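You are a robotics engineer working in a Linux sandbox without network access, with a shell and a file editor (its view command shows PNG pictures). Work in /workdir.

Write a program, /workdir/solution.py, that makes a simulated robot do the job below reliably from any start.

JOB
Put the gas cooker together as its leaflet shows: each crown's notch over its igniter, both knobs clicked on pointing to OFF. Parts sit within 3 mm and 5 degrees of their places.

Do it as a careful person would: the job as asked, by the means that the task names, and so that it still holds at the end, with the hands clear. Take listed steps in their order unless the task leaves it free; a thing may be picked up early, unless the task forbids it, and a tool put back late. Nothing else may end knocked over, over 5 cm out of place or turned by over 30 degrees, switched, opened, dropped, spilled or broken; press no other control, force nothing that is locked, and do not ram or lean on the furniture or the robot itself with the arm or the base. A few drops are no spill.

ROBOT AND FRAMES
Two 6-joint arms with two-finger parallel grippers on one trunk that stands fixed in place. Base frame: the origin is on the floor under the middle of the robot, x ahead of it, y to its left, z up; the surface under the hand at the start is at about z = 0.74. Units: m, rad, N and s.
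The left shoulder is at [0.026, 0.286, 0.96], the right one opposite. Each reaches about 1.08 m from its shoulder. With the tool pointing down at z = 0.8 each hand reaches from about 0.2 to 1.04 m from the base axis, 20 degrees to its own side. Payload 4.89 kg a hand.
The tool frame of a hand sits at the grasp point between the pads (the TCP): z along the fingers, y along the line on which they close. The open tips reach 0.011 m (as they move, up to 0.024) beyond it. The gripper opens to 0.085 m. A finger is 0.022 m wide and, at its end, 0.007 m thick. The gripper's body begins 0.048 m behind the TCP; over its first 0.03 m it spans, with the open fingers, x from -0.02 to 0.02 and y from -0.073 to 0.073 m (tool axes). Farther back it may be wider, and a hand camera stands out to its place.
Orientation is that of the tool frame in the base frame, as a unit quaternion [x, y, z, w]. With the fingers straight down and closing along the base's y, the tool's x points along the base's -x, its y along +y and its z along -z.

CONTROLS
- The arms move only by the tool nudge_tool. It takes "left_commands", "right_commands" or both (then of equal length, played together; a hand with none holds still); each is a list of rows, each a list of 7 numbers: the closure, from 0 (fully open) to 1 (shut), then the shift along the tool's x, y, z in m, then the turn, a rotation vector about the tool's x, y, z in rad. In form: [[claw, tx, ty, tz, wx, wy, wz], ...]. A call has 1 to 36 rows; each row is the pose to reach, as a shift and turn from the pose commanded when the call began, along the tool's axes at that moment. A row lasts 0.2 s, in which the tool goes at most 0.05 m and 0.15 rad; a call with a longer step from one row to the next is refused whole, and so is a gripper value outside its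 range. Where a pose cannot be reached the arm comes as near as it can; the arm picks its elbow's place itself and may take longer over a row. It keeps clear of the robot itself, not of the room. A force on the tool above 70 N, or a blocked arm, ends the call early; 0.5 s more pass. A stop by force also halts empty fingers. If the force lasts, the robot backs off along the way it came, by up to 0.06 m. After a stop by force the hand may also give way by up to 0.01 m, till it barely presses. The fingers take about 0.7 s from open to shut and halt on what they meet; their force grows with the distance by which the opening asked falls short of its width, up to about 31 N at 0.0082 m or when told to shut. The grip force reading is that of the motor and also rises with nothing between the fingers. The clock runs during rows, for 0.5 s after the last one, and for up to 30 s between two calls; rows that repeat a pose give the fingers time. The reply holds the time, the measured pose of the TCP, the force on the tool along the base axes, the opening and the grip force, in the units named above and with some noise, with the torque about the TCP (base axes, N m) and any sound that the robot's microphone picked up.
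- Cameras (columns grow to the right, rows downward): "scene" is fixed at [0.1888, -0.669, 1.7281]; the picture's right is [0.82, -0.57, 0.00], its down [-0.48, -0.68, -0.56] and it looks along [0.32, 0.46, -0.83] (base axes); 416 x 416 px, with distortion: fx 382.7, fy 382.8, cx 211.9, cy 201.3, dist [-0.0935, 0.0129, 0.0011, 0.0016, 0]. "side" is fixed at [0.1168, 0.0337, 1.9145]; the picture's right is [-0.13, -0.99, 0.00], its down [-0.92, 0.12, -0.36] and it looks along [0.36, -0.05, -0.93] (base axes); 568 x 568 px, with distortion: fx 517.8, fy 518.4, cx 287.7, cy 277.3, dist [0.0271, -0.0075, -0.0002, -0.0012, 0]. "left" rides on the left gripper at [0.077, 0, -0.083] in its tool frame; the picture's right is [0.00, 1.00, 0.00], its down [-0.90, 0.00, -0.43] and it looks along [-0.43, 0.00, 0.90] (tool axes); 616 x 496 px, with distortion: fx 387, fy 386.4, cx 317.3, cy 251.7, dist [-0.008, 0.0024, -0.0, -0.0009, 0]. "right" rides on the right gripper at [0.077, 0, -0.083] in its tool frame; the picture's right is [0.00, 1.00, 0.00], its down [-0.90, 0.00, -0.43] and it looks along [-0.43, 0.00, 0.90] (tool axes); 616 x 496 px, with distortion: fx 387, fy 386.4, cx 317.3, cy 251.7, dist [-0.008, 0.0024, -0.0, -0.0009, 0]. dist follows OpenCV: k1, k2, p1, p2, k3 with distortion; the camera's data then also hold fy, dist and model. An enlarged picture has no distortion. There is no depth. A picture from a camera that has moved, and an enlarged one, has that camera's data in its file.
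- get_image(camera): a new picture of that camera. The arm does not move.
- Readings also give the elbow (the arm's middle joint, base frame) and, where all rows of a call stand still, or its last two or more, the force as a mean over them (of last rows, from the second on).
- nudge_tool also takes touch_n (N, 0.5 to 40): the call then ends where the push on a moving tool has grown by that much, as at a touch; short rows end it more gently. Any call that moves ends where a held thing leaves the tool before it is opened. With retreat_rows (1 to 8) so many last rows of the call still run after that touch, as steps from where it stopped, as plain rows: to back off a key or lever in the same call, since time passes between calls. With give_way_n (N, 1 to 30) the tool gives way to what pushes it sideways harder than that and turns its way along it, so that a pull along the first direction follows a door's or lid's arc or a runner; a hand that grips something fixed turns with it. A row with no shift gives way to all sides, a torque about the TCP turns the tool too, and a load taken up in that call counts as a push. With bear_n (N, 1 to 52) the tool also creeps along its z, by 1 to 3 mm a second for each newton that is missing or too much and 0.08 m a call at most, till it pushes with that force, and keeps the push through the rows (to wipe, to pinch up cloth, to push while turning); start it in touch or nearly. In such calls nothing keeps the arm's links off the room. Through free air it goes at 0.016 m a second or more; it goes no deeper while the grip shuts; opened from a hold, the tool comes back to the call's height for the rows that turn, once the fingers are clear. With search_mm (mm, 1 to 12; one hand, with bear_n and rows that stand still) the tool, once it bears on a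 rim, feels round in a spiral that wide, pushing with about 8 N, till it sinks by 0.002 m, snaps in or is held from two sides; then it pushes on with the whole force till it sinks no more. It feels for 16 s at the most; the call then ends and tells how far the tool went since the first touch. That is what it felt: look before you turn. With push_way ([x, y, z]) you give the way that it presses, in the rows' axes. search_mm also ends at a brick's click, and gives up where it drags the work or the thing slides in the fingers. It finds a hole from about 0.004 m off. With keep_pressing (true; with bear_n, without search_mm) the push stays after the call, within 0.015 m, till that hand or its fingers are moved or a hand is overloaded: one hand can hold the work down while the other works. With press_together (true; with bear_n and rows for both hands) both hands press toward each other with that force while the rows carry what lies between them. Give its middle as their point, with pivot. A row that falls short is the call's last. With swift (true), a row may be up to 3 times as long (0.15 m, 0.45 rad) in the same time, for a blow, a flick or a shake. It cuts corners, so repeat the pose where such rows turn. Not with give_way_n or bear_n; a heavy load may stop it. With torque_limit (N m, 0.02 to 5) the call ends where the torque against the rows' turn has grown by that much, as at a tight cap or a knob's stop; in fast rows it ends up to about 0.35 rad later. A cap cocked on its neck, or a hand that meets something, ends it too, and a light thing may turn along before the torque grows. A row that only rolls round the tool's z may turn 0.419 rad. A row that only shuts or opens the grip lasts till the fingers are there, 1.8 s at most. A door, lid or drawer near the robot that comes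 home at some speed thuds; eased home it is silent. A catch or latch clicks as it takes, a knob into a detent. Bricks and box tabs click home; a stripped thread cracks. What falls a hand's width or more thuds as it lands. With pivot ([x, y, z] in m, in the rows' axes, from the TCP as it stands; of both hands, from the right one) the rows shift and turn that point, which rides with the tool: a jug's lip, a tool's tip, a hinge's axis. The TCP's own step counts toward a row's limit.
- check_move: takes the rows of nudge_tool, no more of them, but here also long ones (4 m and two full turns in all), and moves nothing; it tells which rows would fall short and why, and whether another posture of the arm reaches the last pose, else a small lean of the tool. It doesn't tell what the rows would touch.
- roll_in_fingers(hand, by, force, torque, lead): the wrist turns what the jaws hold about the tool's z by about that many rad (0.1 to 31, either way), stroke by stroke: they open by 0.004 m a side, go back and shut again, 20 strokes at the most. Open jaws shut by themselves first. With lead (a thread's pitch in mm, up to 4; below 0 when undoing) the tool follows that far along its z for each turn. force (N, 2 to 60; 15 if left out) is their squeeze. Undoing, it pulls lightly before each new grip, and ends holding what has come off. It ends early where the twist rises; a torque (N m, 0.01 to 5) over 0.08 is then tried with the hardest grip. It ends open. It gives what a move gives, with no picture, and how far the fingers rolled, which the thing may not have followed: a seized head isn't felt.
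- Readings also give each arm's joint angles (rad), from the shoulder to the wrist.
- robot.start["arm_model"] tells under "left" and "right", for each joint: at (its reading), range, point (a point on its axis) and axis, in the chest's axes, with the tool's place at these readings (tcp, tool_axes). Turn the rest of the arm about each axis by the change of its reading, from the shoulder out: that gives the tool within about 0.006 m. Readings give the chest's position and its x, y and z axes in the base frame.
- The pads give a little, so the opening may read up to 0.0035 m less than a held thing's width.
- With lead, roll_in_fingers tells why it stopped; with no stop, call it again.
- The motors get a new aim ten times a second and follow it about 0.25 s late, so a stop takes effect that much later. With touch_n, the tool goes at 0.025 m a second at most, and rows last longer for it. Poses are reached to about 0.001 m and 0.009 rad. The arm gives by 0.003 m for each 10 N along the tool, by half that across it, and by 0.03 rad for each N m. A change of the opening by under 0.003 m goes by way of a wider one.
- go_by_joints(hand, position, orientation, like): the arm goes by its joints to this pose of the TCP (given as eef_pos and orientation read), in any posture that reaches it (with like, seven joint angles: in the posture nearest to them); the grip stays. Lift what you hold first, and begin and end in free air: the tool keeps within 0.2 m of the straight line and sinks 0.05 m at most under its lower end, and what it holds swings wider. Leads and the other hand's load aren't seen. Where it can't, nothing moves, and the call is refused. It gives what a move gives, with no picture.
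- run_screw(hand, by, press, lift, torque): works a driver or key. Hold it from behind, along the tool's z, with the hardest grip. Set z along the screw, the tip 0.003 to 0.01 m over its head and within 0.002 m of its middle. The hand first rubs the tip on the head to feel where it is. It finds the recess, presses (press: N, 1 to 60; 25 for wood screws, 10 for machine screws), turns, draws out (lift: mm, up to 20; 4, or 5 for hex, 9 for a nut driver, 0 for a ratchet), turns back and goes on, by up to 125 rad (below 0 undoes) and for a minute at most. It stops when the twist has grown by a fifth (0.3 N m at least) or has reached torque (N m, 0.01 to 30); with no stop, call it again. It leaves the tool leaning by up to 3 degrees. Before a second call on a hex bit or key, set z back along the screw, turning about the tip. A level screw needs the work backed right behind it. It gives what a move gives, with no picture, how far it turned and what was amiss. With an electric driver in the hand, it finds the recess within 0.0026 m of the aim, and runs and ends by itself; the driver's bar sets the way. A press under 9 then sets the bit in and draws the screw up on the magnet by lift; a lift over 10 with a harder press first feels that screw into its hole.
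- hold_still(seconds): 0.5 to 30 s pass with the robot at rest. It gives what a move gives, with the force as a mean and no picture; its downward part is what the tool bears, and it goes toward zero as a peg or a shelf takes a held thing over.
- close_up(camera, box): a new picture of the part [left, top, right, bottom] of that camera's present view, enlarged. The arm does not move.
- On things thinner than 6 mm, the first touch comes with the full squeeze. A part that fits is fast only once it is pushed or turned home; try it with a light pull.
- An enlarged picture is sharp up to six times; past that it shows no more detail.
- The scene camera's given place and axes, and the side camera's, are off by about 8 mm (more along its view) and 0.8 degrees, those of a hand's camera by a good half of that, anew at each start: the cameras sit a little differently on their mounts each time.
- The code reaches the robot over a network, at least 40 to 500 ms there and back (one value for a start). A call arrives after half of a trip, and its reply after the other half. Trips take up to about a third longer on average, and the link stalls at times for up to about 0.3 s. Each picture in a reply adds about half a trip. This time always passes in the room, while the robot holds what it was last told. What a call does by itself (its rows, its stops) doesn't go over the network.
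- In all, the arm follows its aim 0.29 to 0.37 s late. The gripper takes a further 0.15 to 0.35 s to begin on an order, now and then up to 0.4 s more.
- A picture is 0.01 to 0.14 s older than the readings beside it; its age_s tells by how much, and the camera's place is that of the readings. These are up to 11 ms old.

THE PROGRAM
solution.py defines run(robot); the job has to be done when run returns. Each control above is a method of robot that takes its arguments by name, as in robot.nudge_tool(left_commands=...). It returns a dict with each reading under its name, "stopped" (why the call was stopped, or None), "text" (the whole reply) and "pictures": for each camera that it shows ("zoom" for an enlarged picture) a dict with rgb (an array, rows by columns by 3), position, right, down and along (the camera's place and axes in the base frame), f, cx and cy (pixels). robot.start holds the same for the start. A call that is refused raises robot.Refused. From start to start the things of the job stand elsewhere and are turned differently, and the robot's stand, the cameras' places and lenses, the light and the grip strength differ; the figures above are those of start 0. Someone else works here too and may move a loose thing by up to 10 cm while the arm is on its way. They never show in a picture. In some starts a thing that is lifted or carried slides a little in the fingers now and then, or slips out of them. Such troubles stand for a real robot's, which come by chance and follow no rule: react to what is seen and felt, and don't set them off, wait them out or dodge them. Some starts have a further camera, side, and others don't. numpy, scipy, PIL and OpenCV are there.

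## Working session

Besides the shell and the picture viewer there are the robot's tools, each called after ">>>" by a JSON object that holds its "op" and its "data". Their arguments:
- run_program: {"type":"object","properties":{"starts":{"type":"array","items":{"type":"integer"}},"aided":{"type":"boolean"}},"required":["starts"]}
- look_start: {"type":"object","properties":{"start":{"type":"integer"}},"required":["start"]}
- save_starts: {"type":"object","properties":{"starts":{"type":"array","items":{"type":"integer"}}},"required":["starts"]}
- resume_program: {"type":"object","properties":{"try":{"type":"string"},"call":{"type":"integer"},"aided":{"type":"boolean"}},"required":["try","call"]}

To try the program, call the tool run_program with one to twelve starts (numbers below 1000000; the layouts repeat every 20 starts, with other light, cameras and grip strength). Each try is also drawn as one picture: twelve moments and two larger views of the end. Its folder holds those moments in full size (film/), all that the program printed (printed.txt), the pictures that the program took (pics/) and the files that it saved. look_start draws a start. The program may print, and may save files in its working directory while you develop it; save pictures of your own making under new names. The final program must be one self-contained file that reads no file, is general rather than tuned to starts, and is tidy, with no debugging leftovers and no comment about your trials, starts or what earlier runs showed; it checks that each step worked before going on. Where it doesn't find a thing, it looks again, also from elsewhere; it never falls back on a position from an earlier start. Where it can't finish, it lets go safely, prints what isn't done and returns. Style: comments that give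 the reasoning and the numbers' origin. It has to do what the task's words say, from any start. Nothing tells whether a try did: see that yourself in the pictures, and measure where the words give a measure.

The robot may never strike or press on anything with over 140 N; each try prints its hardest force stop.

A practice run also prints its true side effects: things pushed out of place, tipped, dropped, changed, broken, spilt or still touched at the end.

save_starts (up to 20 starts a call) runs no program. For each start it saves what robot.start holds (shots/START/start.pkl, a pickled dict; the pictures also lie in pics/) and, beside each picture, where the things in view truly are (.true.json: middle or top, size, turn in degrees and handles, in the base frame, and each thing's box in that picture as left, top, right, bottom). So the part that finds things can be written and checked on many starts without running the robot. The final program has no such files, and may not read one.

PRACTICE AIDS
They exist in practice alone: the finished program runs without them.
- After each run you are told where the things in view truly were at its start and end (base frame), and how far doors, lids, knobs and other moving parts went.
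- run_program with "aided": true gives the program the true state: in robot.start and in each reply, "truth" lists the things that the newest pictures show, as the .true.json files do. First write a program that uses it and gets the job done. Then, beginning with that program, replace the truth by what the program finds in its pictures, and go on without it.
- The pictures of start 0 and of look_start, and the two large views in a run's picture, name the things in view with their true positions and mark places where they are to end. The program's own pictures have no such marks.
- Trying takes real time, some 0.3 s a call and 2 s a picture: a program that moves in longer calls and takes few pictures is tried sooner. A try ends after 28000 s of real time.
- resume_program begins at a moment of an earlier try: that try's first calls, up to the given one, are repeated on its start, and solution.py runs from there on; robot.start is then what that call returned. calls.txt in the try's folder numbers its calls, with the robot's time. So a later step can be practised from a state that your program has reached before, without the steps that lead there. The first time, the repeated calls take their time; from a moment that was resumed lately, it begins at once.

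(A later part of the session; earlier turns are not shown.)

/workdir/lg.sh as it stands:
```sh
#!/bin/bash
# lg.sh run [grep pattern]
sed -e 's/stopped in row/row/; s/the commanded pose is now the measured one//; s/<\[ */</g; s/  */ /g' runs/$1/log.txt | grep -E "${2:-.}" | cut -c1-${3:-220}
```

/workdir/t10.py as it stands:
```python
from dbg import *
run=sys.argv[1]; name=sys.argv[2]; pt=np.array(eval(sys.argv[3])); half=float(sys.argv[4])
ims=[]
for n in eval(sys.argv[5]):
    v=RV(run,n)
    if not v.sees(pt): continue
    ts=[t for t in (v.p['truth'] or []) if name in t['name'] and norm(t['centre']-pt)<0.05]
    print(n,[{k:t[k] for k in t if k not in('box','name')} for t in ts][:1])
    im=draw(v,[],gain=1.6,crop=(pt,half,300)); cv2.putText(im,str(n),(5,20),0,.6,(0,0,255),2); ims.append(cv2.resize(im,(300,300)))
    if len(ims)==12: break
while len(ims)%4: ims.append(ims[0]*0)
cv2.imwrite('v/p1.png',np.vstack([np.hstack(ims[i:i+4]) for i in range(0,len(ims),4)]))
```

```bash
cd /workdir; for r in 222 236 220; do echo == $r; ./lg.sh 025_start$r . 200 | grep -B4 -A2 'was refused'; done; echo; ./lg.sh 025_start227 . 200 | sed -n 1,45p
```

```text
== 222
 [77 p27] grip large crown right 0.612 True <743.2 -365.2 747.6] tilt 0.0 yaw -98.9> <743.2 -365.2 779.6] tilt 180.0 yaw 81.1> 
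 [79 p28] closer large crown 0.772 1 <742.9 -365. 747.5] tilt 0.6 yaw -99.0> 
 [80 p28] down [0.9 0. 0.7] 0.164 None [-0.8, -0.3, -0.4] 
 [81 p28] gripped 0.0567 0.058 [ 0.9 -0.3 1.7] 
Trouble: a move was refused (row 1 steps farther than a row can; nothing moved).
 [86 p28] lay down large crown 1.22 <746.5 -317.2 747.9] tilt 0.0 yaw 0.0> 
 [89 p28] set down large crown <747.7 -317. 749.1] tilt 0.4 yaw 0.1> <746.9 -316.8 779.4] tilt 179.6 yaw -179.9> TOUCH 
== 236
 [99 p37] grip large crown right 0.544 True <424.6 -328.6 749.1] tilt 0.0 yaw -123.5> <424.6 -328.6 781. ] tilt 180.0 yaw -123.5> 
 [101 p38] closer large crown 0.727 1 <424.9 -328.8 748.7] tilt 0.4 yaw -123.8> 
 [102 p38] down [-0.2 0.3 0.3] 0.277 None [-0.2, 0.1, 0.3] 
 [103 p38] gripped 0.0569 0.058 [-0.1 0.4 0.3] 
Trouble: a move was refused (row 1 steps farther than a row can; nothing moved).
 [107 p38] lay down large crown 1.19 <475.4 -349.3 748.6] tilt 0.0 yaw 180.0> 
 [109 p38] set down large crown <476.4 -349.4 748.9] tilt 0.2 yaw -179.7> <476.4 -349.4 780.6] tilt 179.8 yaw -179.7> TOUCH 
--
 [304 p91] grip knob left 0.467 True <469.7 316.2 747.6] tilt 0.0 yaw -1.3> <469.7 316.2 789.6] tilt 180.0 yaw 178.7> 
 [306 p92] closer knob 0.673 1 <470.2 315.9 747.5] tilt 2.0 yaw -2.1> 
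 [307 p92] down [-0.6 0.2 -0.5] 0.3 TOUCH [0.8, 0.0, -0.6] 
 [308 p92] gripped 0.0103 0.01 [-0.8 0.5 -1.2] 
Trouble: a move was refused (row 1 steps farther than a row can; nothing moved).
 [312 p92] lay down knob 1.18 <493.8 265.7 748.6] tilt 0.0 yaw 0.0> 
 [314 p92] set down knob <494.3 266.8 748.2] tilt 0.5 yaw 0.1> <494.9 266.5 791.4] tilt 179.5 yaw -179.9> TOUCH 
== 220
 [541 p205] closer grid 0.769 0.668 <610.2 326.2 747.8] tilt 0.1 yaw 0.2> 
 [542 p205] down [-0. 0.5 1.9] 0.391 None [0.6, 0.4, -0.2] 
 [543 p205] gripped 0.0055 0.0055 [0.1 0.3 1.8] 
 [546 p205] call left None {'the left forearm leant on something, up to 35 N': ''} <502.1 297.1 1179.1] tilt 112.0 yaw 37.7> [-0.4, 0.0, -1.8] 
Trouble: a move was refused (row 1 steps farther than a row can; nothing moved).
 [547 p205] lay down grid 1.29 <510.5 300.1 747.9] tilt 0.0 yaw 0.0> 
 [548 p205] call left None {'the left forearm leant on something, up to 22 N': ''} <554.9 299.8 824.6] tilt 179.5 yaw -180.0> [-0.8, 0.1, -1.2] 

 [23 p9] cooker left <510.5 47.9 801.6] tilt 0.0 yaw -83.7> [-1.4 3.4 3.4] 
 [23 p9] cooker right <510.8 47.9 801. ] tilt 0.0 yaw -83.8> [ 1.8 -1.6 10.4] 
 [37 p15] survey large drip pan 0.89@386,-392; knob 0.82@672,346 0.79@645,-183 0.37@600,58 0.37@318,64; small cap 0.66@533,344 0.35@317,64; small crown 0.86@454,272 0.33@461,210; large crown 0.87@359,
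 [41 p17] made out large drip pan 0.772 <387. -391.3 746.1] tilt 8.5 yaw -0.2> | vs truth [ 0.1 0.5 -1. ] tilt 8.5/8 yaw 0.0
 [41 p17] grip large drip pan right 0.0475 True <387. -391.3 746.1] tilt 8.5 yaw -0.2> <387.4 -339. 783. ] tilt 167.5 yaw 179.8> 
 [43 p18] closer large drip pan 0.0693 0.878 <387. -391.3 746.1] tilt 8.5 yaw -0.2> 
Trouble: the large drip pan is no longer where it was seen.
 [51 p21] made out large drip pan 0.709 <407.6 -471.6 739.2] tilt 0.0 yaw -0.0> | vs truth [-0.4 0.4 -0.8] tilt 0.0/0 yaw 0.0
 [51 p21] grip large drip pan right 2.13 True <407.6 -471.6 739.2] tilt 0.0 yaw -0.0> <417.5 -415.3 767.9] tilt 159.0 yaw 170.0> 
 [53 p22] closer large drip pan 0.58 0.877 <407.6 -471.4 739.5] tilt 0.3 yaw -0.0> 
 [54 p22] down [ 1.2 -0.1 1.1] 0.214 None [0.6, 0.0, 0.0] 
 [55 p22] gripped 0.0036 0.0035 [ 1.2 -0.1 0.9] 
DROP large drip pan flip <461.8 -419. 1002.8] tilt 121.8 yaw 42.0>
 [60 p22] call right None {'heard': 'thud'} <479.7 -474.4 977.8] tilt 55.7 yaw -120.2> [0.3, 0.5, -0.6] 
Trouble: the large drip pan slipped out of the fingers.
 [70 p25] made out large drip pan 0.412 <552.2 -379.8 793.5] tilt 72.6 yaw -164.4> | vs truth [-97.8 114.8 47.9] tilt 72.6/180 yaw 0.0
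 [70 p25] made out large drip pan 0.42 <546.2 -380.1 789.6] tilt 72.2 yaw 166.9> | vs truth [-103.9 114.5 44. ] tilt 72.2/180 yaw 0.0
 [92 p35] survey large drip pan 
 [98 p38] made out large drip pan 0.412 <193.5 -119.2 790.3] tilt 75.8 yaw -81.8> | vs truth [-462.2 382.9 44.2] tilt 75.8/180 yaw 0.0
 [102 p40] made out large drip pan 0.418 <282.3 91.2 795. ] tilt 65.9 yaw 92.9> | vs truth [-358.4 593.9 50.3] tilt 65.9/180 yaw 0.0
 [102 p40] made out large drip pan 0.425 <210.4 49.4 792.7] tilt 86.4 yaw 74.4> | vs truth [-429.6 551.4 45.2] tilt 86.4/180 yaw 0.0
 [102 p40] made out large drip pan 0.383 <262.4 159.5 785.4] tilt 73.1 yaw 85.1> | vs truth [-377.9 661.5 39.7] tilt 73.1/180 yaw 0.0
 [106 p42] made out large drip pan 0.295 <512.8 -309.7 798.8] tilt 97.1 yaw 67.7> | vs truth [-127.6 190.2 49.8] tilt 97.1/180 yaw 0.0
 [106 p42] mark large drip pan 0.139 <553. -314.4 744. ] tilt 0.0 yaw 0.0> 
 [106 p42] made out large drip pan 0.3 <612. -341.5 778.9] tilt 43.4 yaw -116.2> | vs truth [-30.8 158.7 36.7] tilt 43.4/180 yaw 0.0
 [106 p42] mark large drip pan 0 None 
 [110 p44] made out large drip pan 0.103 <539.1 -190. 747.7] tilt 0.0 yaw -0.0> | vs truth [-108.9 312. 7.7] tilt 0.0/180 yaw 0.0
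 [110 p44] mark large drip pan 0.104 <538.9 -194.1 744. ] tilt 0.0 yaw 0.0> 
 [114 p46] made out large drip pan 0.403 <553.3 -379.3 796.5] tilt 72.5 yaw -136.8> | vs truth [-96.6 115.3 50.9] tilt 72.5/180 yaw 0.0
 [118 p48] made out large drip pan 0.193 <624.7 -315.7 739.4] tilt 0.0 yaw 0.0> | vs truth [-23.3 186.3 -0.6] tilt 0.0/180 yaw 0.0
 [118 p48] mark large drip pan 0.155 <623.6 -328.4 744. ] tilt 0.0 yaw 0.0> 
 [122 p50] made out large drip pan 0.341 <558.7 -373.5 811.3] tilt 69.1 yaw 164.3> | vs truth [-91.3 121.3 66.2] tilt 69.1/180 yaw 0.0
 [122 p50] mark large drip pan 0.175 <538.8 -387.4 744. ] tilt 0.0 yaw 0.0> 
 [126 p52] made out large drip pan 0.273 <627.3 -240.1 784.6] tilt 58.4 yaw -38.5> | vs truth [-13.9 261.9 40.8] tilt 58.4/180 yaw 0.0
 [126 p52] mark large drip pan 0.113 <640.8 -250.2 744. ] tilt 0.0 yaw 0.0> 
 [130 p54] made out large drip pan 0.202 <560.7 -424.9 787.4] tilt 113.7 yaw 167.5> | vs truth [-85.4 84.2 36.2] tilt 113.7/180 yaw 0.0
 [130 p54] mark large drip pan 0.105 <573.9 -454.5 744. ] tilt 0.0 yaw 0.0> 
 [134 p56] made out large drip pan 0.47 <647.8 -500.9 757. ] tilt 177.8 yaw 17.8> | vs truth [-0.2 0.8 1. ] tilt 177.8/180 yaw 0.0
 [138 p58] made out large drip pan 0.204 <579.3 -425.2 786.3] tilt 113.0 yaw 174.3> | vs truth [-66.6 83.9 35.1] tilt 113.0/180 yaw 0.0
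 [138 p58] mark large drip pan 0.104 <574.1 -455.1 744. ] tilt 0.0 yaw 0.0> 
 [138 p58] grip large drip pan right 7.15 False <647.8 -500.9 757. ] tilt 177.8 yaw 17.8> <611.4 -474.8 767. ] tilt 142.9 yaw -102.7> 
 [140 p59] closer large drip pan 0.475 0.878 <647.9 -501.1 756.7] tilt 177.7 yaw 17.8> 
 [141 p59] down [ 0.7 -0.2 -13.5] 0.491 TOUCH [0.4, 0.2, 0.0] 
Trouble: the fingers did not get down to the large drip pan.
 [147 p61] made out large drip pan 0.467 <647.8 -501.1 756.4] tilt 178.2 yaw -98.1> 
```

View /workdir/runs/025_start227/film.png

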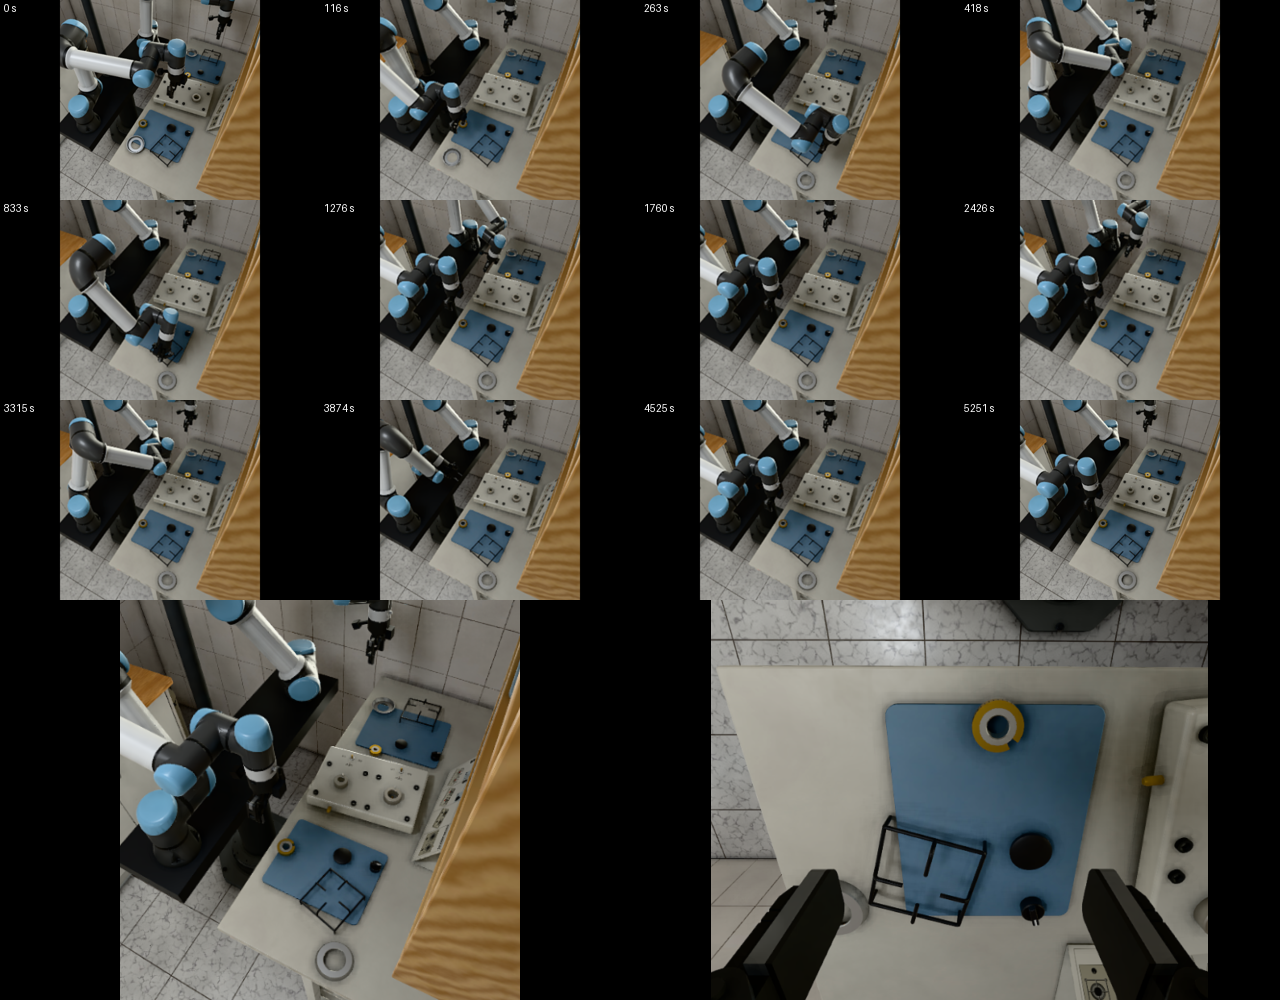

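```bash
cd /workdir && ./lg.sh 025_start227 'grip |closer|down|Trouble|made out large drip pan [0-9.]* <6[45]' 150 | sed -n 10,70p; python3 t10.py 025_start227 "large drip pan" "[0.648,-0.501,0.75]" 0.09 "[55,56,59,60,61,62]" | tail -3
```

```text
 [140 p59] closer large drip pan 0.475 0.878 <647.9 -501.1 756.7] tilt 177.7 yaw 17.8> 
 [141 p59] down [ 0.7 -0.2 -13.5] 0.491 TOUCH [0.4, 0.2, 0.0] 
Trouble: the fingers did not get down to the large drip pan.
 [147 p61] made out large drip pan 0.467 <647.8 -501.1 756.4] tilt 178.2 yaw -98.1> 
 [197 p85] grip large drip pan right 2.27 False <210.5 214.7 805.9] tilt 88.0 yaw 89.2> <198.9 173. 799.7] tilt 120.5 yaw -28.0> 
Trouble: a move was refused (row 1 steps farther than a row can; nothing moved).
 [267 p117] made out large drip pan 0.444 <647.8 -500.8 757.2] tilt 177.8 yaw 50.1> 
 [288 p127] grip large drip pan left 4.79 False <322.3 93.8 796.4] tilt 106.6 yaw 88.1> <322.7 78.7 839.8] tilt 127.3 yaw 146.1> 
 [290 p128] closer large drip pan 0.109 0.901 <322.6 94.7 795.1] tilt 106.6 yaw 88.1> 
Trouble: the large drip pan is no longer where it was seen.
 [308 p136] grip large drip pan left 4.44 False <318.4 141.8 793.2] tilt 106.0 yaw -91.7> <317.9 134.2 838.4] tilt 121.6 yaw 140.7> 
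 [310 p137] closer large drip pan 0.144 0.881 <319.1 141.8 790.9] tilt 106.0 yaw -91.7> 
Trouble: the large drip pan is no longer where it was seen.
 [367 p164] made out large drip pan 0.48 <647.8 -500.7 756.9] tilt 178.2 yaw 147.1> 
 [375 p168] made out large drip pan 0.514 <647.9 -500.3 757. ] tilt 178.4 yaw 101.6> 
 [375 p168] grip large drip pan right 8.01 False <647.9 -500.3 757. ] tilt 178.4 yaw 101.6> <684.7 -474.8 767.1] tilt 143.6 yaw -77.8> 
 [377 p169] closer large drip pan 0.675 0.878 <647.9 -500.6 756.6] tilt 178.2 yaw 101.6> 
 [378 p169] down [ 0.1 0.7 -6.3] 0.342 TOUCH [0.2, 0.5, -0.2] 
Trouble: the fingers did not get down to the large drip pan.
 [384 p171] made out large drip pan 0.459 <647.9 -500.2 757. ] tilt 178.5 yaw -2.6> | vs truth [-0.1 0.6 1. ] tilt 178.5/180 yaw 0.0
 [392 p175] made out large drip pan 0.47 <647.6 -500.5 756.7] tilt 178.6 yaw -93.6> | vs truth [-0.4 0.4 0.7] tilt 178.6/180 yaw 0.0
 [396 p177] grip large drip pan right 8.86 False <647.6 -500.5 756.7] tilt 178.6 yaw -93.6> <607.4 -485.9 771.5] tilt 143.6 yaw -93.6> 
 [398 p178] closer large drip pan 0.508 0.862 <647.5 -500.9 756.5] tilt 177.8 yaw -93.6> 
 [400 p178] down [ 0.8 -0.4 -0.4] 0.238 None [-0.3, 0.4, -0.1] 
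Trouble: the large drip pan slipped out of the fingers.
 [409 p180] made out large drip pan 0.47 <654. -498.3 756.8] tilt 178.4 yaw -140.3> | vs truth [0. 0.5 0.8] tilt 178.4/180 yaw 0.0
 [444 p196] grip large drip pan left 3.31 False <329.5 33.6 795.8] tilt 105.8 yaw 126.8> <334.7 19.9 838.6] tilt 122.7 yaw 141.8> 
 [446 p197] closer large drip pan 0.1 0.898 <330. 33.5 793.8] tilt 105.9 yaw 127.0> 
Trouble: the large drip pan is no longer where it was seen.
 [467 p206] grip large drip pan right 1.8 False <208.2 68.6 803.7] tilt 88.2 yaw 88.3> <196.5 26.6 801. ] tilt 121.7 yaw -22.4> 
Trouble: the right hand was stopped on its way (it fell short).
 [486 p214] grip large drip pan right 0.659 True <282.4 86.4 793.7] tilt 65.2 yaw 142.1> <283.7 98.5 856.5] tilt 135.2 yaw -89.0> 
 [488 p215] closer large drip pan 0.164 0.877 <282.5 86.2 793.4] tilt 65.2 yaw 142.1> 
Trouble: the large drip pan is no longer where it was seen.
 [536 p237] made out large drip pan 0.439 <649.9 -357.7 797.1] tilt 117.1 yaw -148.9> | vs truth [-10.9 143.4 45.4] tilt 117.1/180 yaw 0.0
 [552 p245] made out large drip pan 0.464 <653.8 -498.8 755.9] tilt 178.1 yaw -117.1> | vs truth [-0.1 -0.1 -0.1] tilt 178.1/180 yaw 0.0
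 [577 p257] grip large drip pan left 21.2 False <325. 87.1 789.6] tilt 106.3 yaw -121.1> <327.8 75.8 832.4] tilt 120.5 yaw -40.4> 
 [579 p258] closer large drip pan 0.0546 0.815 <325.2 87.3 788.5] tilt 106.7 yaw -121.6> 
Trouble: the large drip pan is no longer where it was seen.
 [607 p271] grip large drip pan left 2.08 False <317.6 106.7 801.3] tilt 109.0 yaw 86.6> <314.9 130.4 837.9] tilt 131.8 yaw -136.9> 
 [610 p272] closer large drip pan 0.107 0.913 <317.7 106. 801.1] tilt 109.0 yaw 86.6> 
Trouble: the large drip pan is no longer where it was seen.
 [628 p280] grip large drip pan left 1.36 False <352.2 178.1 812.2] tilt 93.3 yaw -146.2> <386.9 171.3 837.9] tilt 124.8 yaw 124.3> 
 [630 p281] closer large drip pan 0.0881 0.908 <352.6 178. 811.1] tilt 93.3 yaw -146.1> 
Trouble: the large drip pan is no longer where it was seen.
 [695 p312] grip large drip pan right 1.63 False <208.5 7.6 792.8] tilt 88.5 yaw -90.0> <196.1 43.4 814.5] tilt 121.4 yaw 154.5> 
 [697 p313] closer large drip pan 0.125 0.891 <208.5 7.6 793.1] tilt 88.5 yaw -90.0> 
Trouble: the large drip pan is no longer where it was seen.
 [713 p320] grip large drip pan right 1.93 False <208.2 -125.2 814.8] tilt 88.5 yaw -74.2> <196. -85.1 827.1] tilt 123.4 yaw 173.1> 
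 [715 p321] closer large drip pan 0.183 0.849 <208.3 -125.8 813.9] tilt 88.5 yaw -74.1> 
Trouble: the large drip pan is no longer where it was seen.
 [733 p329] grip large drip pan right 0.836 False <306.5 51.7 836.3] tilt 112.2 yaw -112.5> <319.6 11.3 846.3] tilt 147.0 yaw -169.4> 
 [735 p330] closer large drip pan 0.218 0.913 <306.2 53.3 836.6] tilt 112.1 yaw -112.4> 
Trouble: the large drip pan is no longer where it was seen.
 [747 p335] grip large drip pan right 2.31 False <207.3 67.5 805.2] tilt 88.0 yaw -89.5> <194.8 104. 825.8] tilt 121.3 yaw 156.1> 
 [749 p336] closer large drip pan 0.106 0.82 <207.3 67.1 803.8] tilt 88.0 yaw -89.4> 
Trouble: the large drip pan is no longer where it was seen.
 [779 p350] grip large drip pan right 3.57 False <314.7 120.4 793.1] tilt 115.6 yaw -69.4> <310.4 116.2 837.9] tilt 122.5 yaw -43.8> 
 [781 p351] closer large drip pan 0.0984 0.857 <314.4 123. 793.7] tilt 115.3 yaw -69.6> 
Trouble: the large drip pan is no longer where it was seen.
 [796 p357] grip large drip pan left 1.51 False <351.8 177.5 810.1] tilt 92.5 yaw -158.9> <322.1 163.6 838.9] tilt 122.3 yaw 62.5> 
60 []
61 []
62 []
```

View /workdir/v/p1.png

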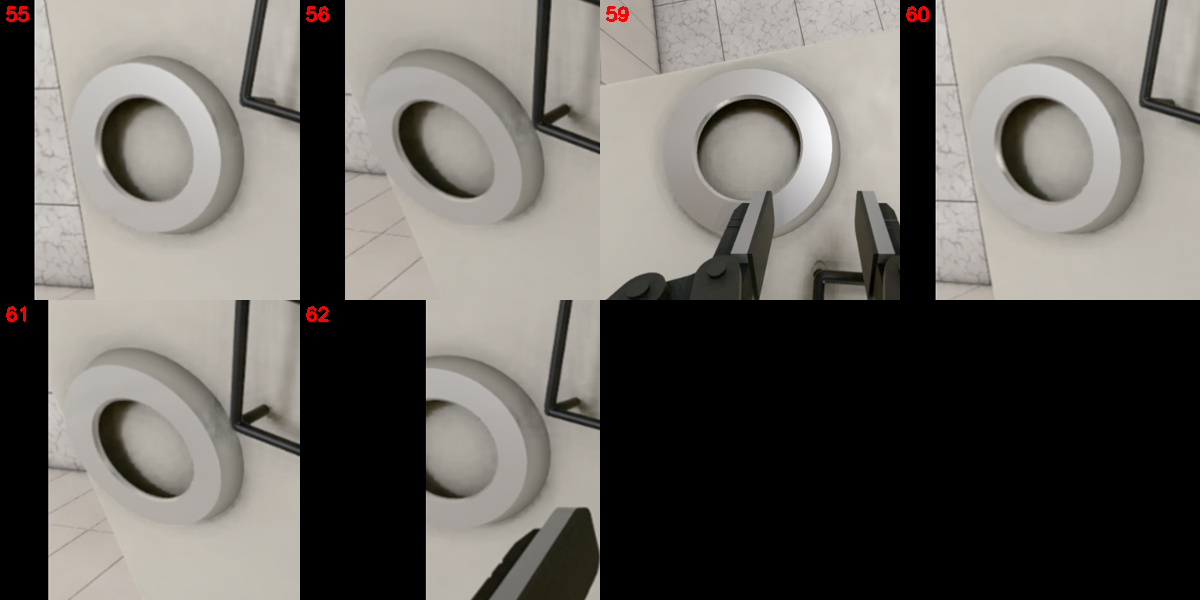

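```bash
cd /workdir && ./lg.sh 025_start229 'DROP|grip knob|Trouble|in the way|made out knob 0.[4-9]|grope|mark knob 0.[4-9]|heard' 190 | awk '/DROP knob/{f=1} f' | head -42
```

```text
DROP knob flip <681.3 -115.1 1165.8] tilt 112.0 yaw 59.8>
 [308 p89] call right None {'heard': 'thud, thud, thud'} <660.6 -150.2 1150.6] tilt 68.0 yaw -120.2> [-0.2, 0.8, -0.1] 
 [309 p89] call right None {'heard': 'thud'} <660.6 -150.2 1150.5] tilt 68.0 yaw -120.2> [-0.7, -0.3, 0.0] 
Trouble: the knob slipped out of the fingers.
 [328 p96] made out knob 0.786 <773.5 274.7 745.7] tilt 20.7 yaw 151.9> | vs truth [-0.7 -0.4 -0.4] tilt 20.7/20 yaw -3.1
 [328 p96] grip knob left 0.149 False <773.5 274.7 745.7] tilt 20.7 yaw 151.9> <788.3 274.5 785. ] tilt 159.3 yaw 151.9> 
 [356 p105] made out knob 0.827 <727.2 274.2 747.8] tilt 0.0 yaw 179.1> | vs truth [-0.8 0.2 -0.4] tilt 0.0/0 yaw -0.9
 [356 p105] grip knob left 5.98 True <727.2 274.2 747.8] tilt 0.0 yaw 179.1> <727.2 274.2 777.9] tilt 180.0 yaw -90.9> 
 [367 p107] call left row 10 (left hand): it sank and bears again, or is held from two sides; {'the left tool went since the first touch': [-0.0003, 0.0009, -0.0118], 'heard': 'snap'} <505. 
 [438 p140] mark knob 0.431 <959.8 66. 743.8] tilt 0.0 yaw 0.0> 
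 [440 p141] grope knob 106 <945.3 60.7 768.9] tilt 156.0 yaw -160.0> 
Trouble: the fingers cannot get at the knob.
 [445 p143] mark knob 0.454 <956.9 21.8 744.3] tilt 0.0 yaw 0.0> 
 [497 p168] mark knob 0.458 <957.5 41.1 744.3] tilt 0.0 yaw 0.0> 
 [505 p172] mark knob 0.459 <957.2 22.2 744.3] tilt 0.0 yaw 0.0> 
 [581 p209] grope knob 77.5 <941.7 24.4 768.9] tilt 156.0 yaw 170.0> 
Trouble: the fingers cannot get at the knob.
 [586 p211] mark knob 0.493 <958.7 57.6 743.8] tilt 0.0 yaw 0.0> 
 [660 p246] mark knob 0.443 <959.7 67. 743.8] tilt 0.0 yaw 0.0> 
 [709 p269] mark knob 0.459 <957.4 38.5 744.3] tilt 0.0 yaw 0.0> 
 [717 p273] mark knob 0.457 <957.8 21.1 744.3] tilt 0.0 yaw 0.0> 
 [721 p275] grope knob 106 <945.2 61.8 768.9] tilt 156.0 yaw -160.0> 
Trouble: the fingers cannot get at the knob.
 [725 p277] mark knob 0.458 <957.8 23.5 744.3] tilt 0.0 yaw 0.0> 
 [754 p291] made out knob 0.401 <645.7 102. 849.1] tilt 140.6 yaw -104.4> | vs truth [133.5 -15.1 20.4] tilt 140.6/0 yaw -104.4
 [789 p308] made out knob 0.406 <592.4 -85.3 830.8] tilt 100.2 yaw 112.5> | vs truth [ 98.3 -199.3 10.4] tilt 100.2/0 yaw 112.5
 [868 p346] mark knob 0.434 <956.8 65.8 743.8] tilt 0.0 yaw 0.0> 
 [870 p347] grip knob left inf True <592.4 -85.3 830.8] tilt 100.2 yaw 112.5> None 
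The grid is in the way.
 [926 p370] mark knob 0.461 <958.8 38.4 744.3] tilt 0.0 yaw 0.0> 
 [950 p382] mark knob 0.456 <958.5 22.2 744.3] tilt 0.0 yaw 0.0> 
 [985 p399] made out knob 0.4 <600.9 -94.8 833.1] tilt 100.3 yaw 60.5> | vs truth [ 104.2 -206.1 12.6] tilt 100.3/0 yaw 60.5
 [985 p399] made out knob 0.405 <598.4 -92.2 832.7] tilt 101.5 yaw 99.5> | vs truth [ 102.6 -204.4 12. ] tilt 101.5/0 yaw 99.5
 [1007 p409] grip knob right 2.57 False <598.4 -92.2 832.7] tilt 101.5 yaw 99.5> <606.5 -85.6 846. ] tilt 167.4 yaw -133.4> 
Trouble: the fingers did not close on the knob as expected.
 [1049 p427] made out knob 0.403 <597.4 84.9 834.3] tilt 99.2 yaw -89.4> | vs truth [101.1 -26.8 14.1] tilt 99.2/0 yaw -89.4
 [1087 p445] mark knob 0.428 <959.5 69.5 743.8] tilt 0.0 yaw 0.0> 
 [1120 p460] mark knob 0.458 <957.7 36.7 744.3] tilt 0.0 yaw 0.0> 
 [1140 p470] mark knob 0.454 <956.5 19.8 744.3] tilt 0.0 yaw 0.0> 
 [1148 p474] grip knob right inf True <597.4 84.9 834.3] tilt 99.2 yaw -89.4> None 
The grid is in the way.
 [1264 p525] mark knob 0.422 <959.1 67.3 743.8] tilt 0.0 yaw 0.0> 
```

```bash
cd /workdir && ./lg.sh 025_start220 'DROP|grip |Trouble|in the way|made out .* 0.[4-9]|grope|mark .* 0.[4-9]|heard' 190 | awk '/DROP small cap/{f=1} f' | head -75
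```

```text
DROP small cap flip <574.6 173.9 1146.1] tilt 96.3 yaw -146.0>
 [173 p51] call left None {'the left forearm leant on something, up to 16 N': '', 'heard': 'thud'} <560.7 198.9 1143.5] tilt 83.7 yaw 35.7> [0.9, 0.5, 0.0] 
Trouble: the small cap slipped out of the fingers.
 [184 p54] made out small cap 0.455 <534. 50.9 830.9] tilt 61.4 yaw 133.0> | vs truth [ 83.3 -74.2 81.7] tilt 61.4/164 yaw 0.0
 [188 p56] made out small cap 0.304 <450.8 129.4 759.5] tilt 155.0 yaw -22.9> | vs truth [-0.4 0.7 -0.7] tilt 155.0/164 yaw 0.0
 [188 p56] mark small cap 0.496 <465.8 138.1 744. ] tilt 0.0 yaw 0.0> 
 [232 p76] made out small cap 0.301 <452.8 138.5 743.8] tilt 0.0 yaw -0.0> | vs truth [ 0.8 6.5 -1.2] tilt 0.0/164 yaw 0.0
 [232 p76] mark small cap 0.805 <452.7 138.4 744. ] tilt 0.0 yaw 0.0> 
 [238 p79] mark small cap 0.483 <437.5 139.8 744. ] tilt 0.0 yaw 0.0> 
 [248 p84] mark small cap 0.792 <452.3 136.6 744. ] tilt 0.0 yaw 0.0> 
 [250 p85] grip small cap left 2.85 False <534. 50.9 830.9] tilt 61.4 yaw 133.0> <537. 72.7 851.3] tilt 162.6 yaw -105.7> 
Trouble: the fingers did not close on the small cap as expected.
 [262 p89] mark small cap 0.774 <449.6 136.6 744. ] tilt 0.0 yaw 0.0> 
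 [290 p102] mark small cap 0.789 <453.4 138.2 744. ] tilt 0.0 yaw 0.0> 
 [302 p108] made out small cap 0.404 <538. -119.9 840.8] tilt 111.9 yaw 5.0> | vs truth [ 84.2 -259.1 84.8] tilt 111.9/164 yaw 0.0
 [310 p112] mark small cap 0.814 <673.5 41.1 744. ] tilt 0.0 yaw 0.0> 
 [314 p114] mark small cap 0.769 <451.1 137.1 744. ] tilt 0.0 yaw 0.0> 
 [334 p123] mark small cap 0.801 <452.2 137.3 744. ] tilt 0.0 yaw 0.0> 
 [340 p126] mark small cap 0.425 <435.8 139.1 744. ] tilt 0.0 yaw 0.0> 
 [354 p132] mark small cap 0.775 <450.2 136.9 744. ] tilt 0.0 yaw 0.0> 
 [356 p133] grip small cap left 2.84 False <538. -119.9 840.8] tilt 111.9 yaw 5.0> <532. -137.4 847.5] tilt 142.6 yaw 77.5> 
Trouble: the small cap is no longer where it was seen.
 [365 p136] made out small cap 0.422 <536.1 -140.1 827.1] tilt 68.6 yaw -4.7> | vs truth [ 86.9 -265.2 77. ] tilt 68.6/164 yaw 0.0
 [369 p138] made out small cap 0.418 <552.2 6.5 823.7] tilt 40.2 yaw 7.0> | vs truth [ 104.6 -128.2 76.8] tilt 40.2/164 yaw 0.0
 [402 p153] made out small cap 0.257 <451.2 138.8 743.9] tilt 9.8 yaw 110.3> | vs truth [ 0.5 6.6 -1.2] tilt 9.8/164 yaw 0.0
 [402 p153] mark small cap 0.8 <452.6 137.5 744. ] tilt 0.0 yaw 0.0> 
 [408 p156] mark small cap 0.471 <436.8 138.4 744. ] tilt 0.0 yaw 0.0> 
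 [420 p162] made out small cap 0.322 <452.6 138.5 743.9] tilt 0.0 yaw 0.0> | vs truth [ 0.6 6.5 -1.1] tilt 0.0/164 yaw 0.0
 [420 p162] mark small cap 0.787 <451.9 137.6 744. ] tilt 0.0 yaw 0.0> 
 [446 p174] mark small cap 0.776 <450.8 135.9 744. ] tilt 0.0 yaw 0.0> 
 [452 p177] mark small cap 0.446 <436.4 139.2 744. ] tilt 0.0 yaw 0.0> 
 [470 p186] mark small cap 0.772 <450.7 137.4 744. ] tilt 0.0 yaw 0.0> 
 [472 p187] grope small cap 4.15 <450.8 135.9 770.6] tilt 180.0 yaw 90.0> 
 [494 p193] made out small cap 0.701 <484.5 199.2 763.7] tilt 177.6 yaw 0.0> | vs truth [-0.3 0.4 -0.3] tilt 177.6/180 yaw 0.0
 [494 p193] grip small cap left 4.62 False <484.5 199.2 763.7] tilt 177.6 yaw 0.0> <489. 204.7 771.6] tilt 137.4 yaw 49.8> 
 [507 p196] made out small cap 0.786 <559.1 229.6 749. ] tilt 0.0 yaw -0.0> | vs truth [0.1 0.6 1. ] tilt 0.0/0 yaw 0.0
 [507 p196] grip small cap left 0.000408 True <559.1 229.6 749. ] tilt 0.0 yaw -0.0> <559.1 229.6 778. ] tilt 180.0 yaw 170.0> 
 [524 p201] made out grid 0.792 <641.9 393.2 744.2] tilt 3.6 yaw 66.0> | vs truth [-0.3 -0.3 -0.5] tilt 3.6/3 yaw 0.0
 [524 p201] grip grid left 0.711 False <641.9 393.2 744.2] tilt 3.6 yaw 66.0> <622.2 348.1 814.9] tilt 163.6 yaw -114.1> 
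 [539 p204] made out grid 0.819 <610.1 326.2 747.9] tilt 0.0 yaw 0.2> | vs truth [ 0.1 0.2 -0.8] tilt 0.0/0 yaw 0.2
 [539 p204] grip grid left 0.000413 True <610.1 326.2 747.9] tilt 0.0 yaw 0.2> <655.1 326.4 813.3] tilt 180.0 yaw -179.8> 
Trouble: a move was refused (row 1 steps farther than a row can; nothing moved).
 [555 p207] made out grid 0.825 <510.1 299.8 748.2] tilt 0.0 yaw 0.0> | vs truth [ 0.1 -0.2 -0.5] tilt 0.0/0 yaw 0.0
 [555 p207] grip grid left 7.75e-05 True <510.1 299.8 748.2] tilt 0.0 yaw 0.0> <555.1 299.8 813.6] tilt 180.0 yaw -180.0> 
 [573 p212] made out grid 0.85 <643. -503.6 744.6] tilt 3.6 yaw 78.2> | vs truth [-0.3 0.1 -0.1] tilt 3.6/3 yaw 0.2
 [573 p212] grip grid right 0.278 True <643. -503.6 744.6] tilt 3.6 yaw 78.2> <656.2 -460.4 809.9] tilt 176.4 yaw -101.8> 
 [592 p217] made out knob 0.83 <392. 201.4 748.5] tilt 0.0 yaw 70.3> | vs truth [0. 0.4 0.2] tilt 0.0/0 yaw 0.3
 [592 p217] grip knob left 0.215 True <392. 201.4 748.5] tilt 0.0 yaw 70.3> <392. 201.4 790.5] tilt 180.0 yaw -109.7> 
DROP knob path <395.4 110.3 830.2] tilt 1.3 yaw 69.6>
Trouble: the knob slipped out of the fingers.
 [605 p220] made out knob 0.787 <395.8 110.8 801.6] tilt 0.0 yaw 72.4> | vs truth [-0.2 -0.2 -0.7] tilt 0.0/0 yaw 0.4
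 [605 p220] grip knob left 0.293 True <395.8 110.8 801.6] tilt 0.0 yaw 72.4> <395.8 110.8 843.6] tilt 180.0 yaw -107.6> 
 [615 p222] call left TOUCH {'heard': 'snap'} <405. 22. 847.1] tilt 179.6 yaw -179.7> [-1.8, 2.7, -0.9] 
 [639 p232] made out knob 0.835 <676.4 39.7 739.8] tilt 0.0 yaw -4.2> | vs truth [-0.6 -0.3 -0.5] tilt 0.0/0 yaw -0.2
 [639 p232] grip knob left 6.59 True <676.4 39.7 739.8] tilt 0.0 yaw -4.2> <676.4 39.7 769.9] tilt 180.0 yaw 155.8> 
DROP knob flip <580.3 -10.2 1159. ] tilt 116.6 yaw -106.2>
 [649 p233] call left None {'heard': 'thud'} <566.9 12.8 1145.5] tilt 63.3 yaw 109.3> [-0.6, -1.0, 0.3] 
Trouble: the knob slipped out of the fingers.
 [658 p235] made out knob 0.61 <572.5 -17.8 835.3] tilt 90.4 yaw -105.3> | vs truth [ 0.3 -0.1 -0.8] tilt 90.4/91 yaw -88.3
 [658 p235] grip knob left 55.5 False <572.5 -17.8 835.3] tilt 90.4 yaw -105.3> <570.7 -22.1 853.9] tilt 166.1 yaw 164.3> 
The grid is in the way.
 [662 p237] made out grid 0.789 <527.6 21. 802. ] tilt 0.0 yaw 0.1> | vs truth [-0.4 -0. -0.7] tilt 0.0/0 yaw 0.1
 [662 p237] grip grid left 1.38 False <527.6 21. 802. ] tilt 0.0 yaw 0.1> <474. 20.9 869.4] tilt 160.0 yaw -179.9> 
 [676 p240] made out knob 0.61 <572.1 -17.8 836. ] tilt 89.7 yaw -105.7> | vs truth [-0.2 -0.1 0.1] tilt 89.7/91 yaw -88.7
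 [676 p240] grip knob left 2.58 False <572.1 -17.8 836. ] tilt 89.7 yaw -105.7> <563.9 -19.5 850.7] tilt 165.5 yaw 164.6> 
Trouble: the fingers did not get down to the knob.
 [685 p243] made out knob 0.588 <570.5 -19.5 836. ] tilt 90.4 yaw -107.2> | vs truth [ 0.4 0.7 -0.1] tilt 90.4/91 yaw -88.2
 [691 p246] made out knob 0.561 <570.3 -19.3 833.7] tilt 88.7 yaw -108.6> | vs truth [ 0.1 0.8 -2. ] tilt 88.7/91 yaw -89.6
 [691 p246] made out knob 0.565 <570.3 -19.3 833.9] tilt 88.8 yaw 71.5> | vs truth [ 0.2 0.8 -1.8] tilt 88.8/91 yaw 90.5
 [691 p246] grip knob left 2.58 False <570.5 -19.5 836. ] tilt 90.4 yaw -107.2> <564.5 -13.2 850.5] tilt 164.0 yaw 162.4> 
 [719 p255] made out grid 0.823 <484.2 250.5 748. ] tilt 0.0 yaw 0.4> | vs truth [ 0.2 0.5 -0.6] tilt 0.0/0 yaw 0.4
 [719 p255] grip grid left 0.000648 True <484.2 250.5 748. ] tilt 0.0 yaw 0.4> <529.2 250.8 813.4] tilt 180.0 yaw -179.6> 
 [737 p260] made out knob 0.81 <643.9 183.8 748.7] tilt 0.0 yaw 65.7> | vs truth [-0.1 -0.2 0.5] tilt 0.0/0 yaw 0.7
 [737 p260] grip knob left 0.173 True <643.9 183.8 748.7] tilt 0.0 yaw 65.7> <643.9 183.8 790.7] tilt 180.0 yaw -114.3> 
 [746 p262] call left TOUCH {'heard': 'snap'} <406. -161.8 848.3] tilt 179.7 yaw -179.8> [-0.3, -0.4, 0.0] 
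```

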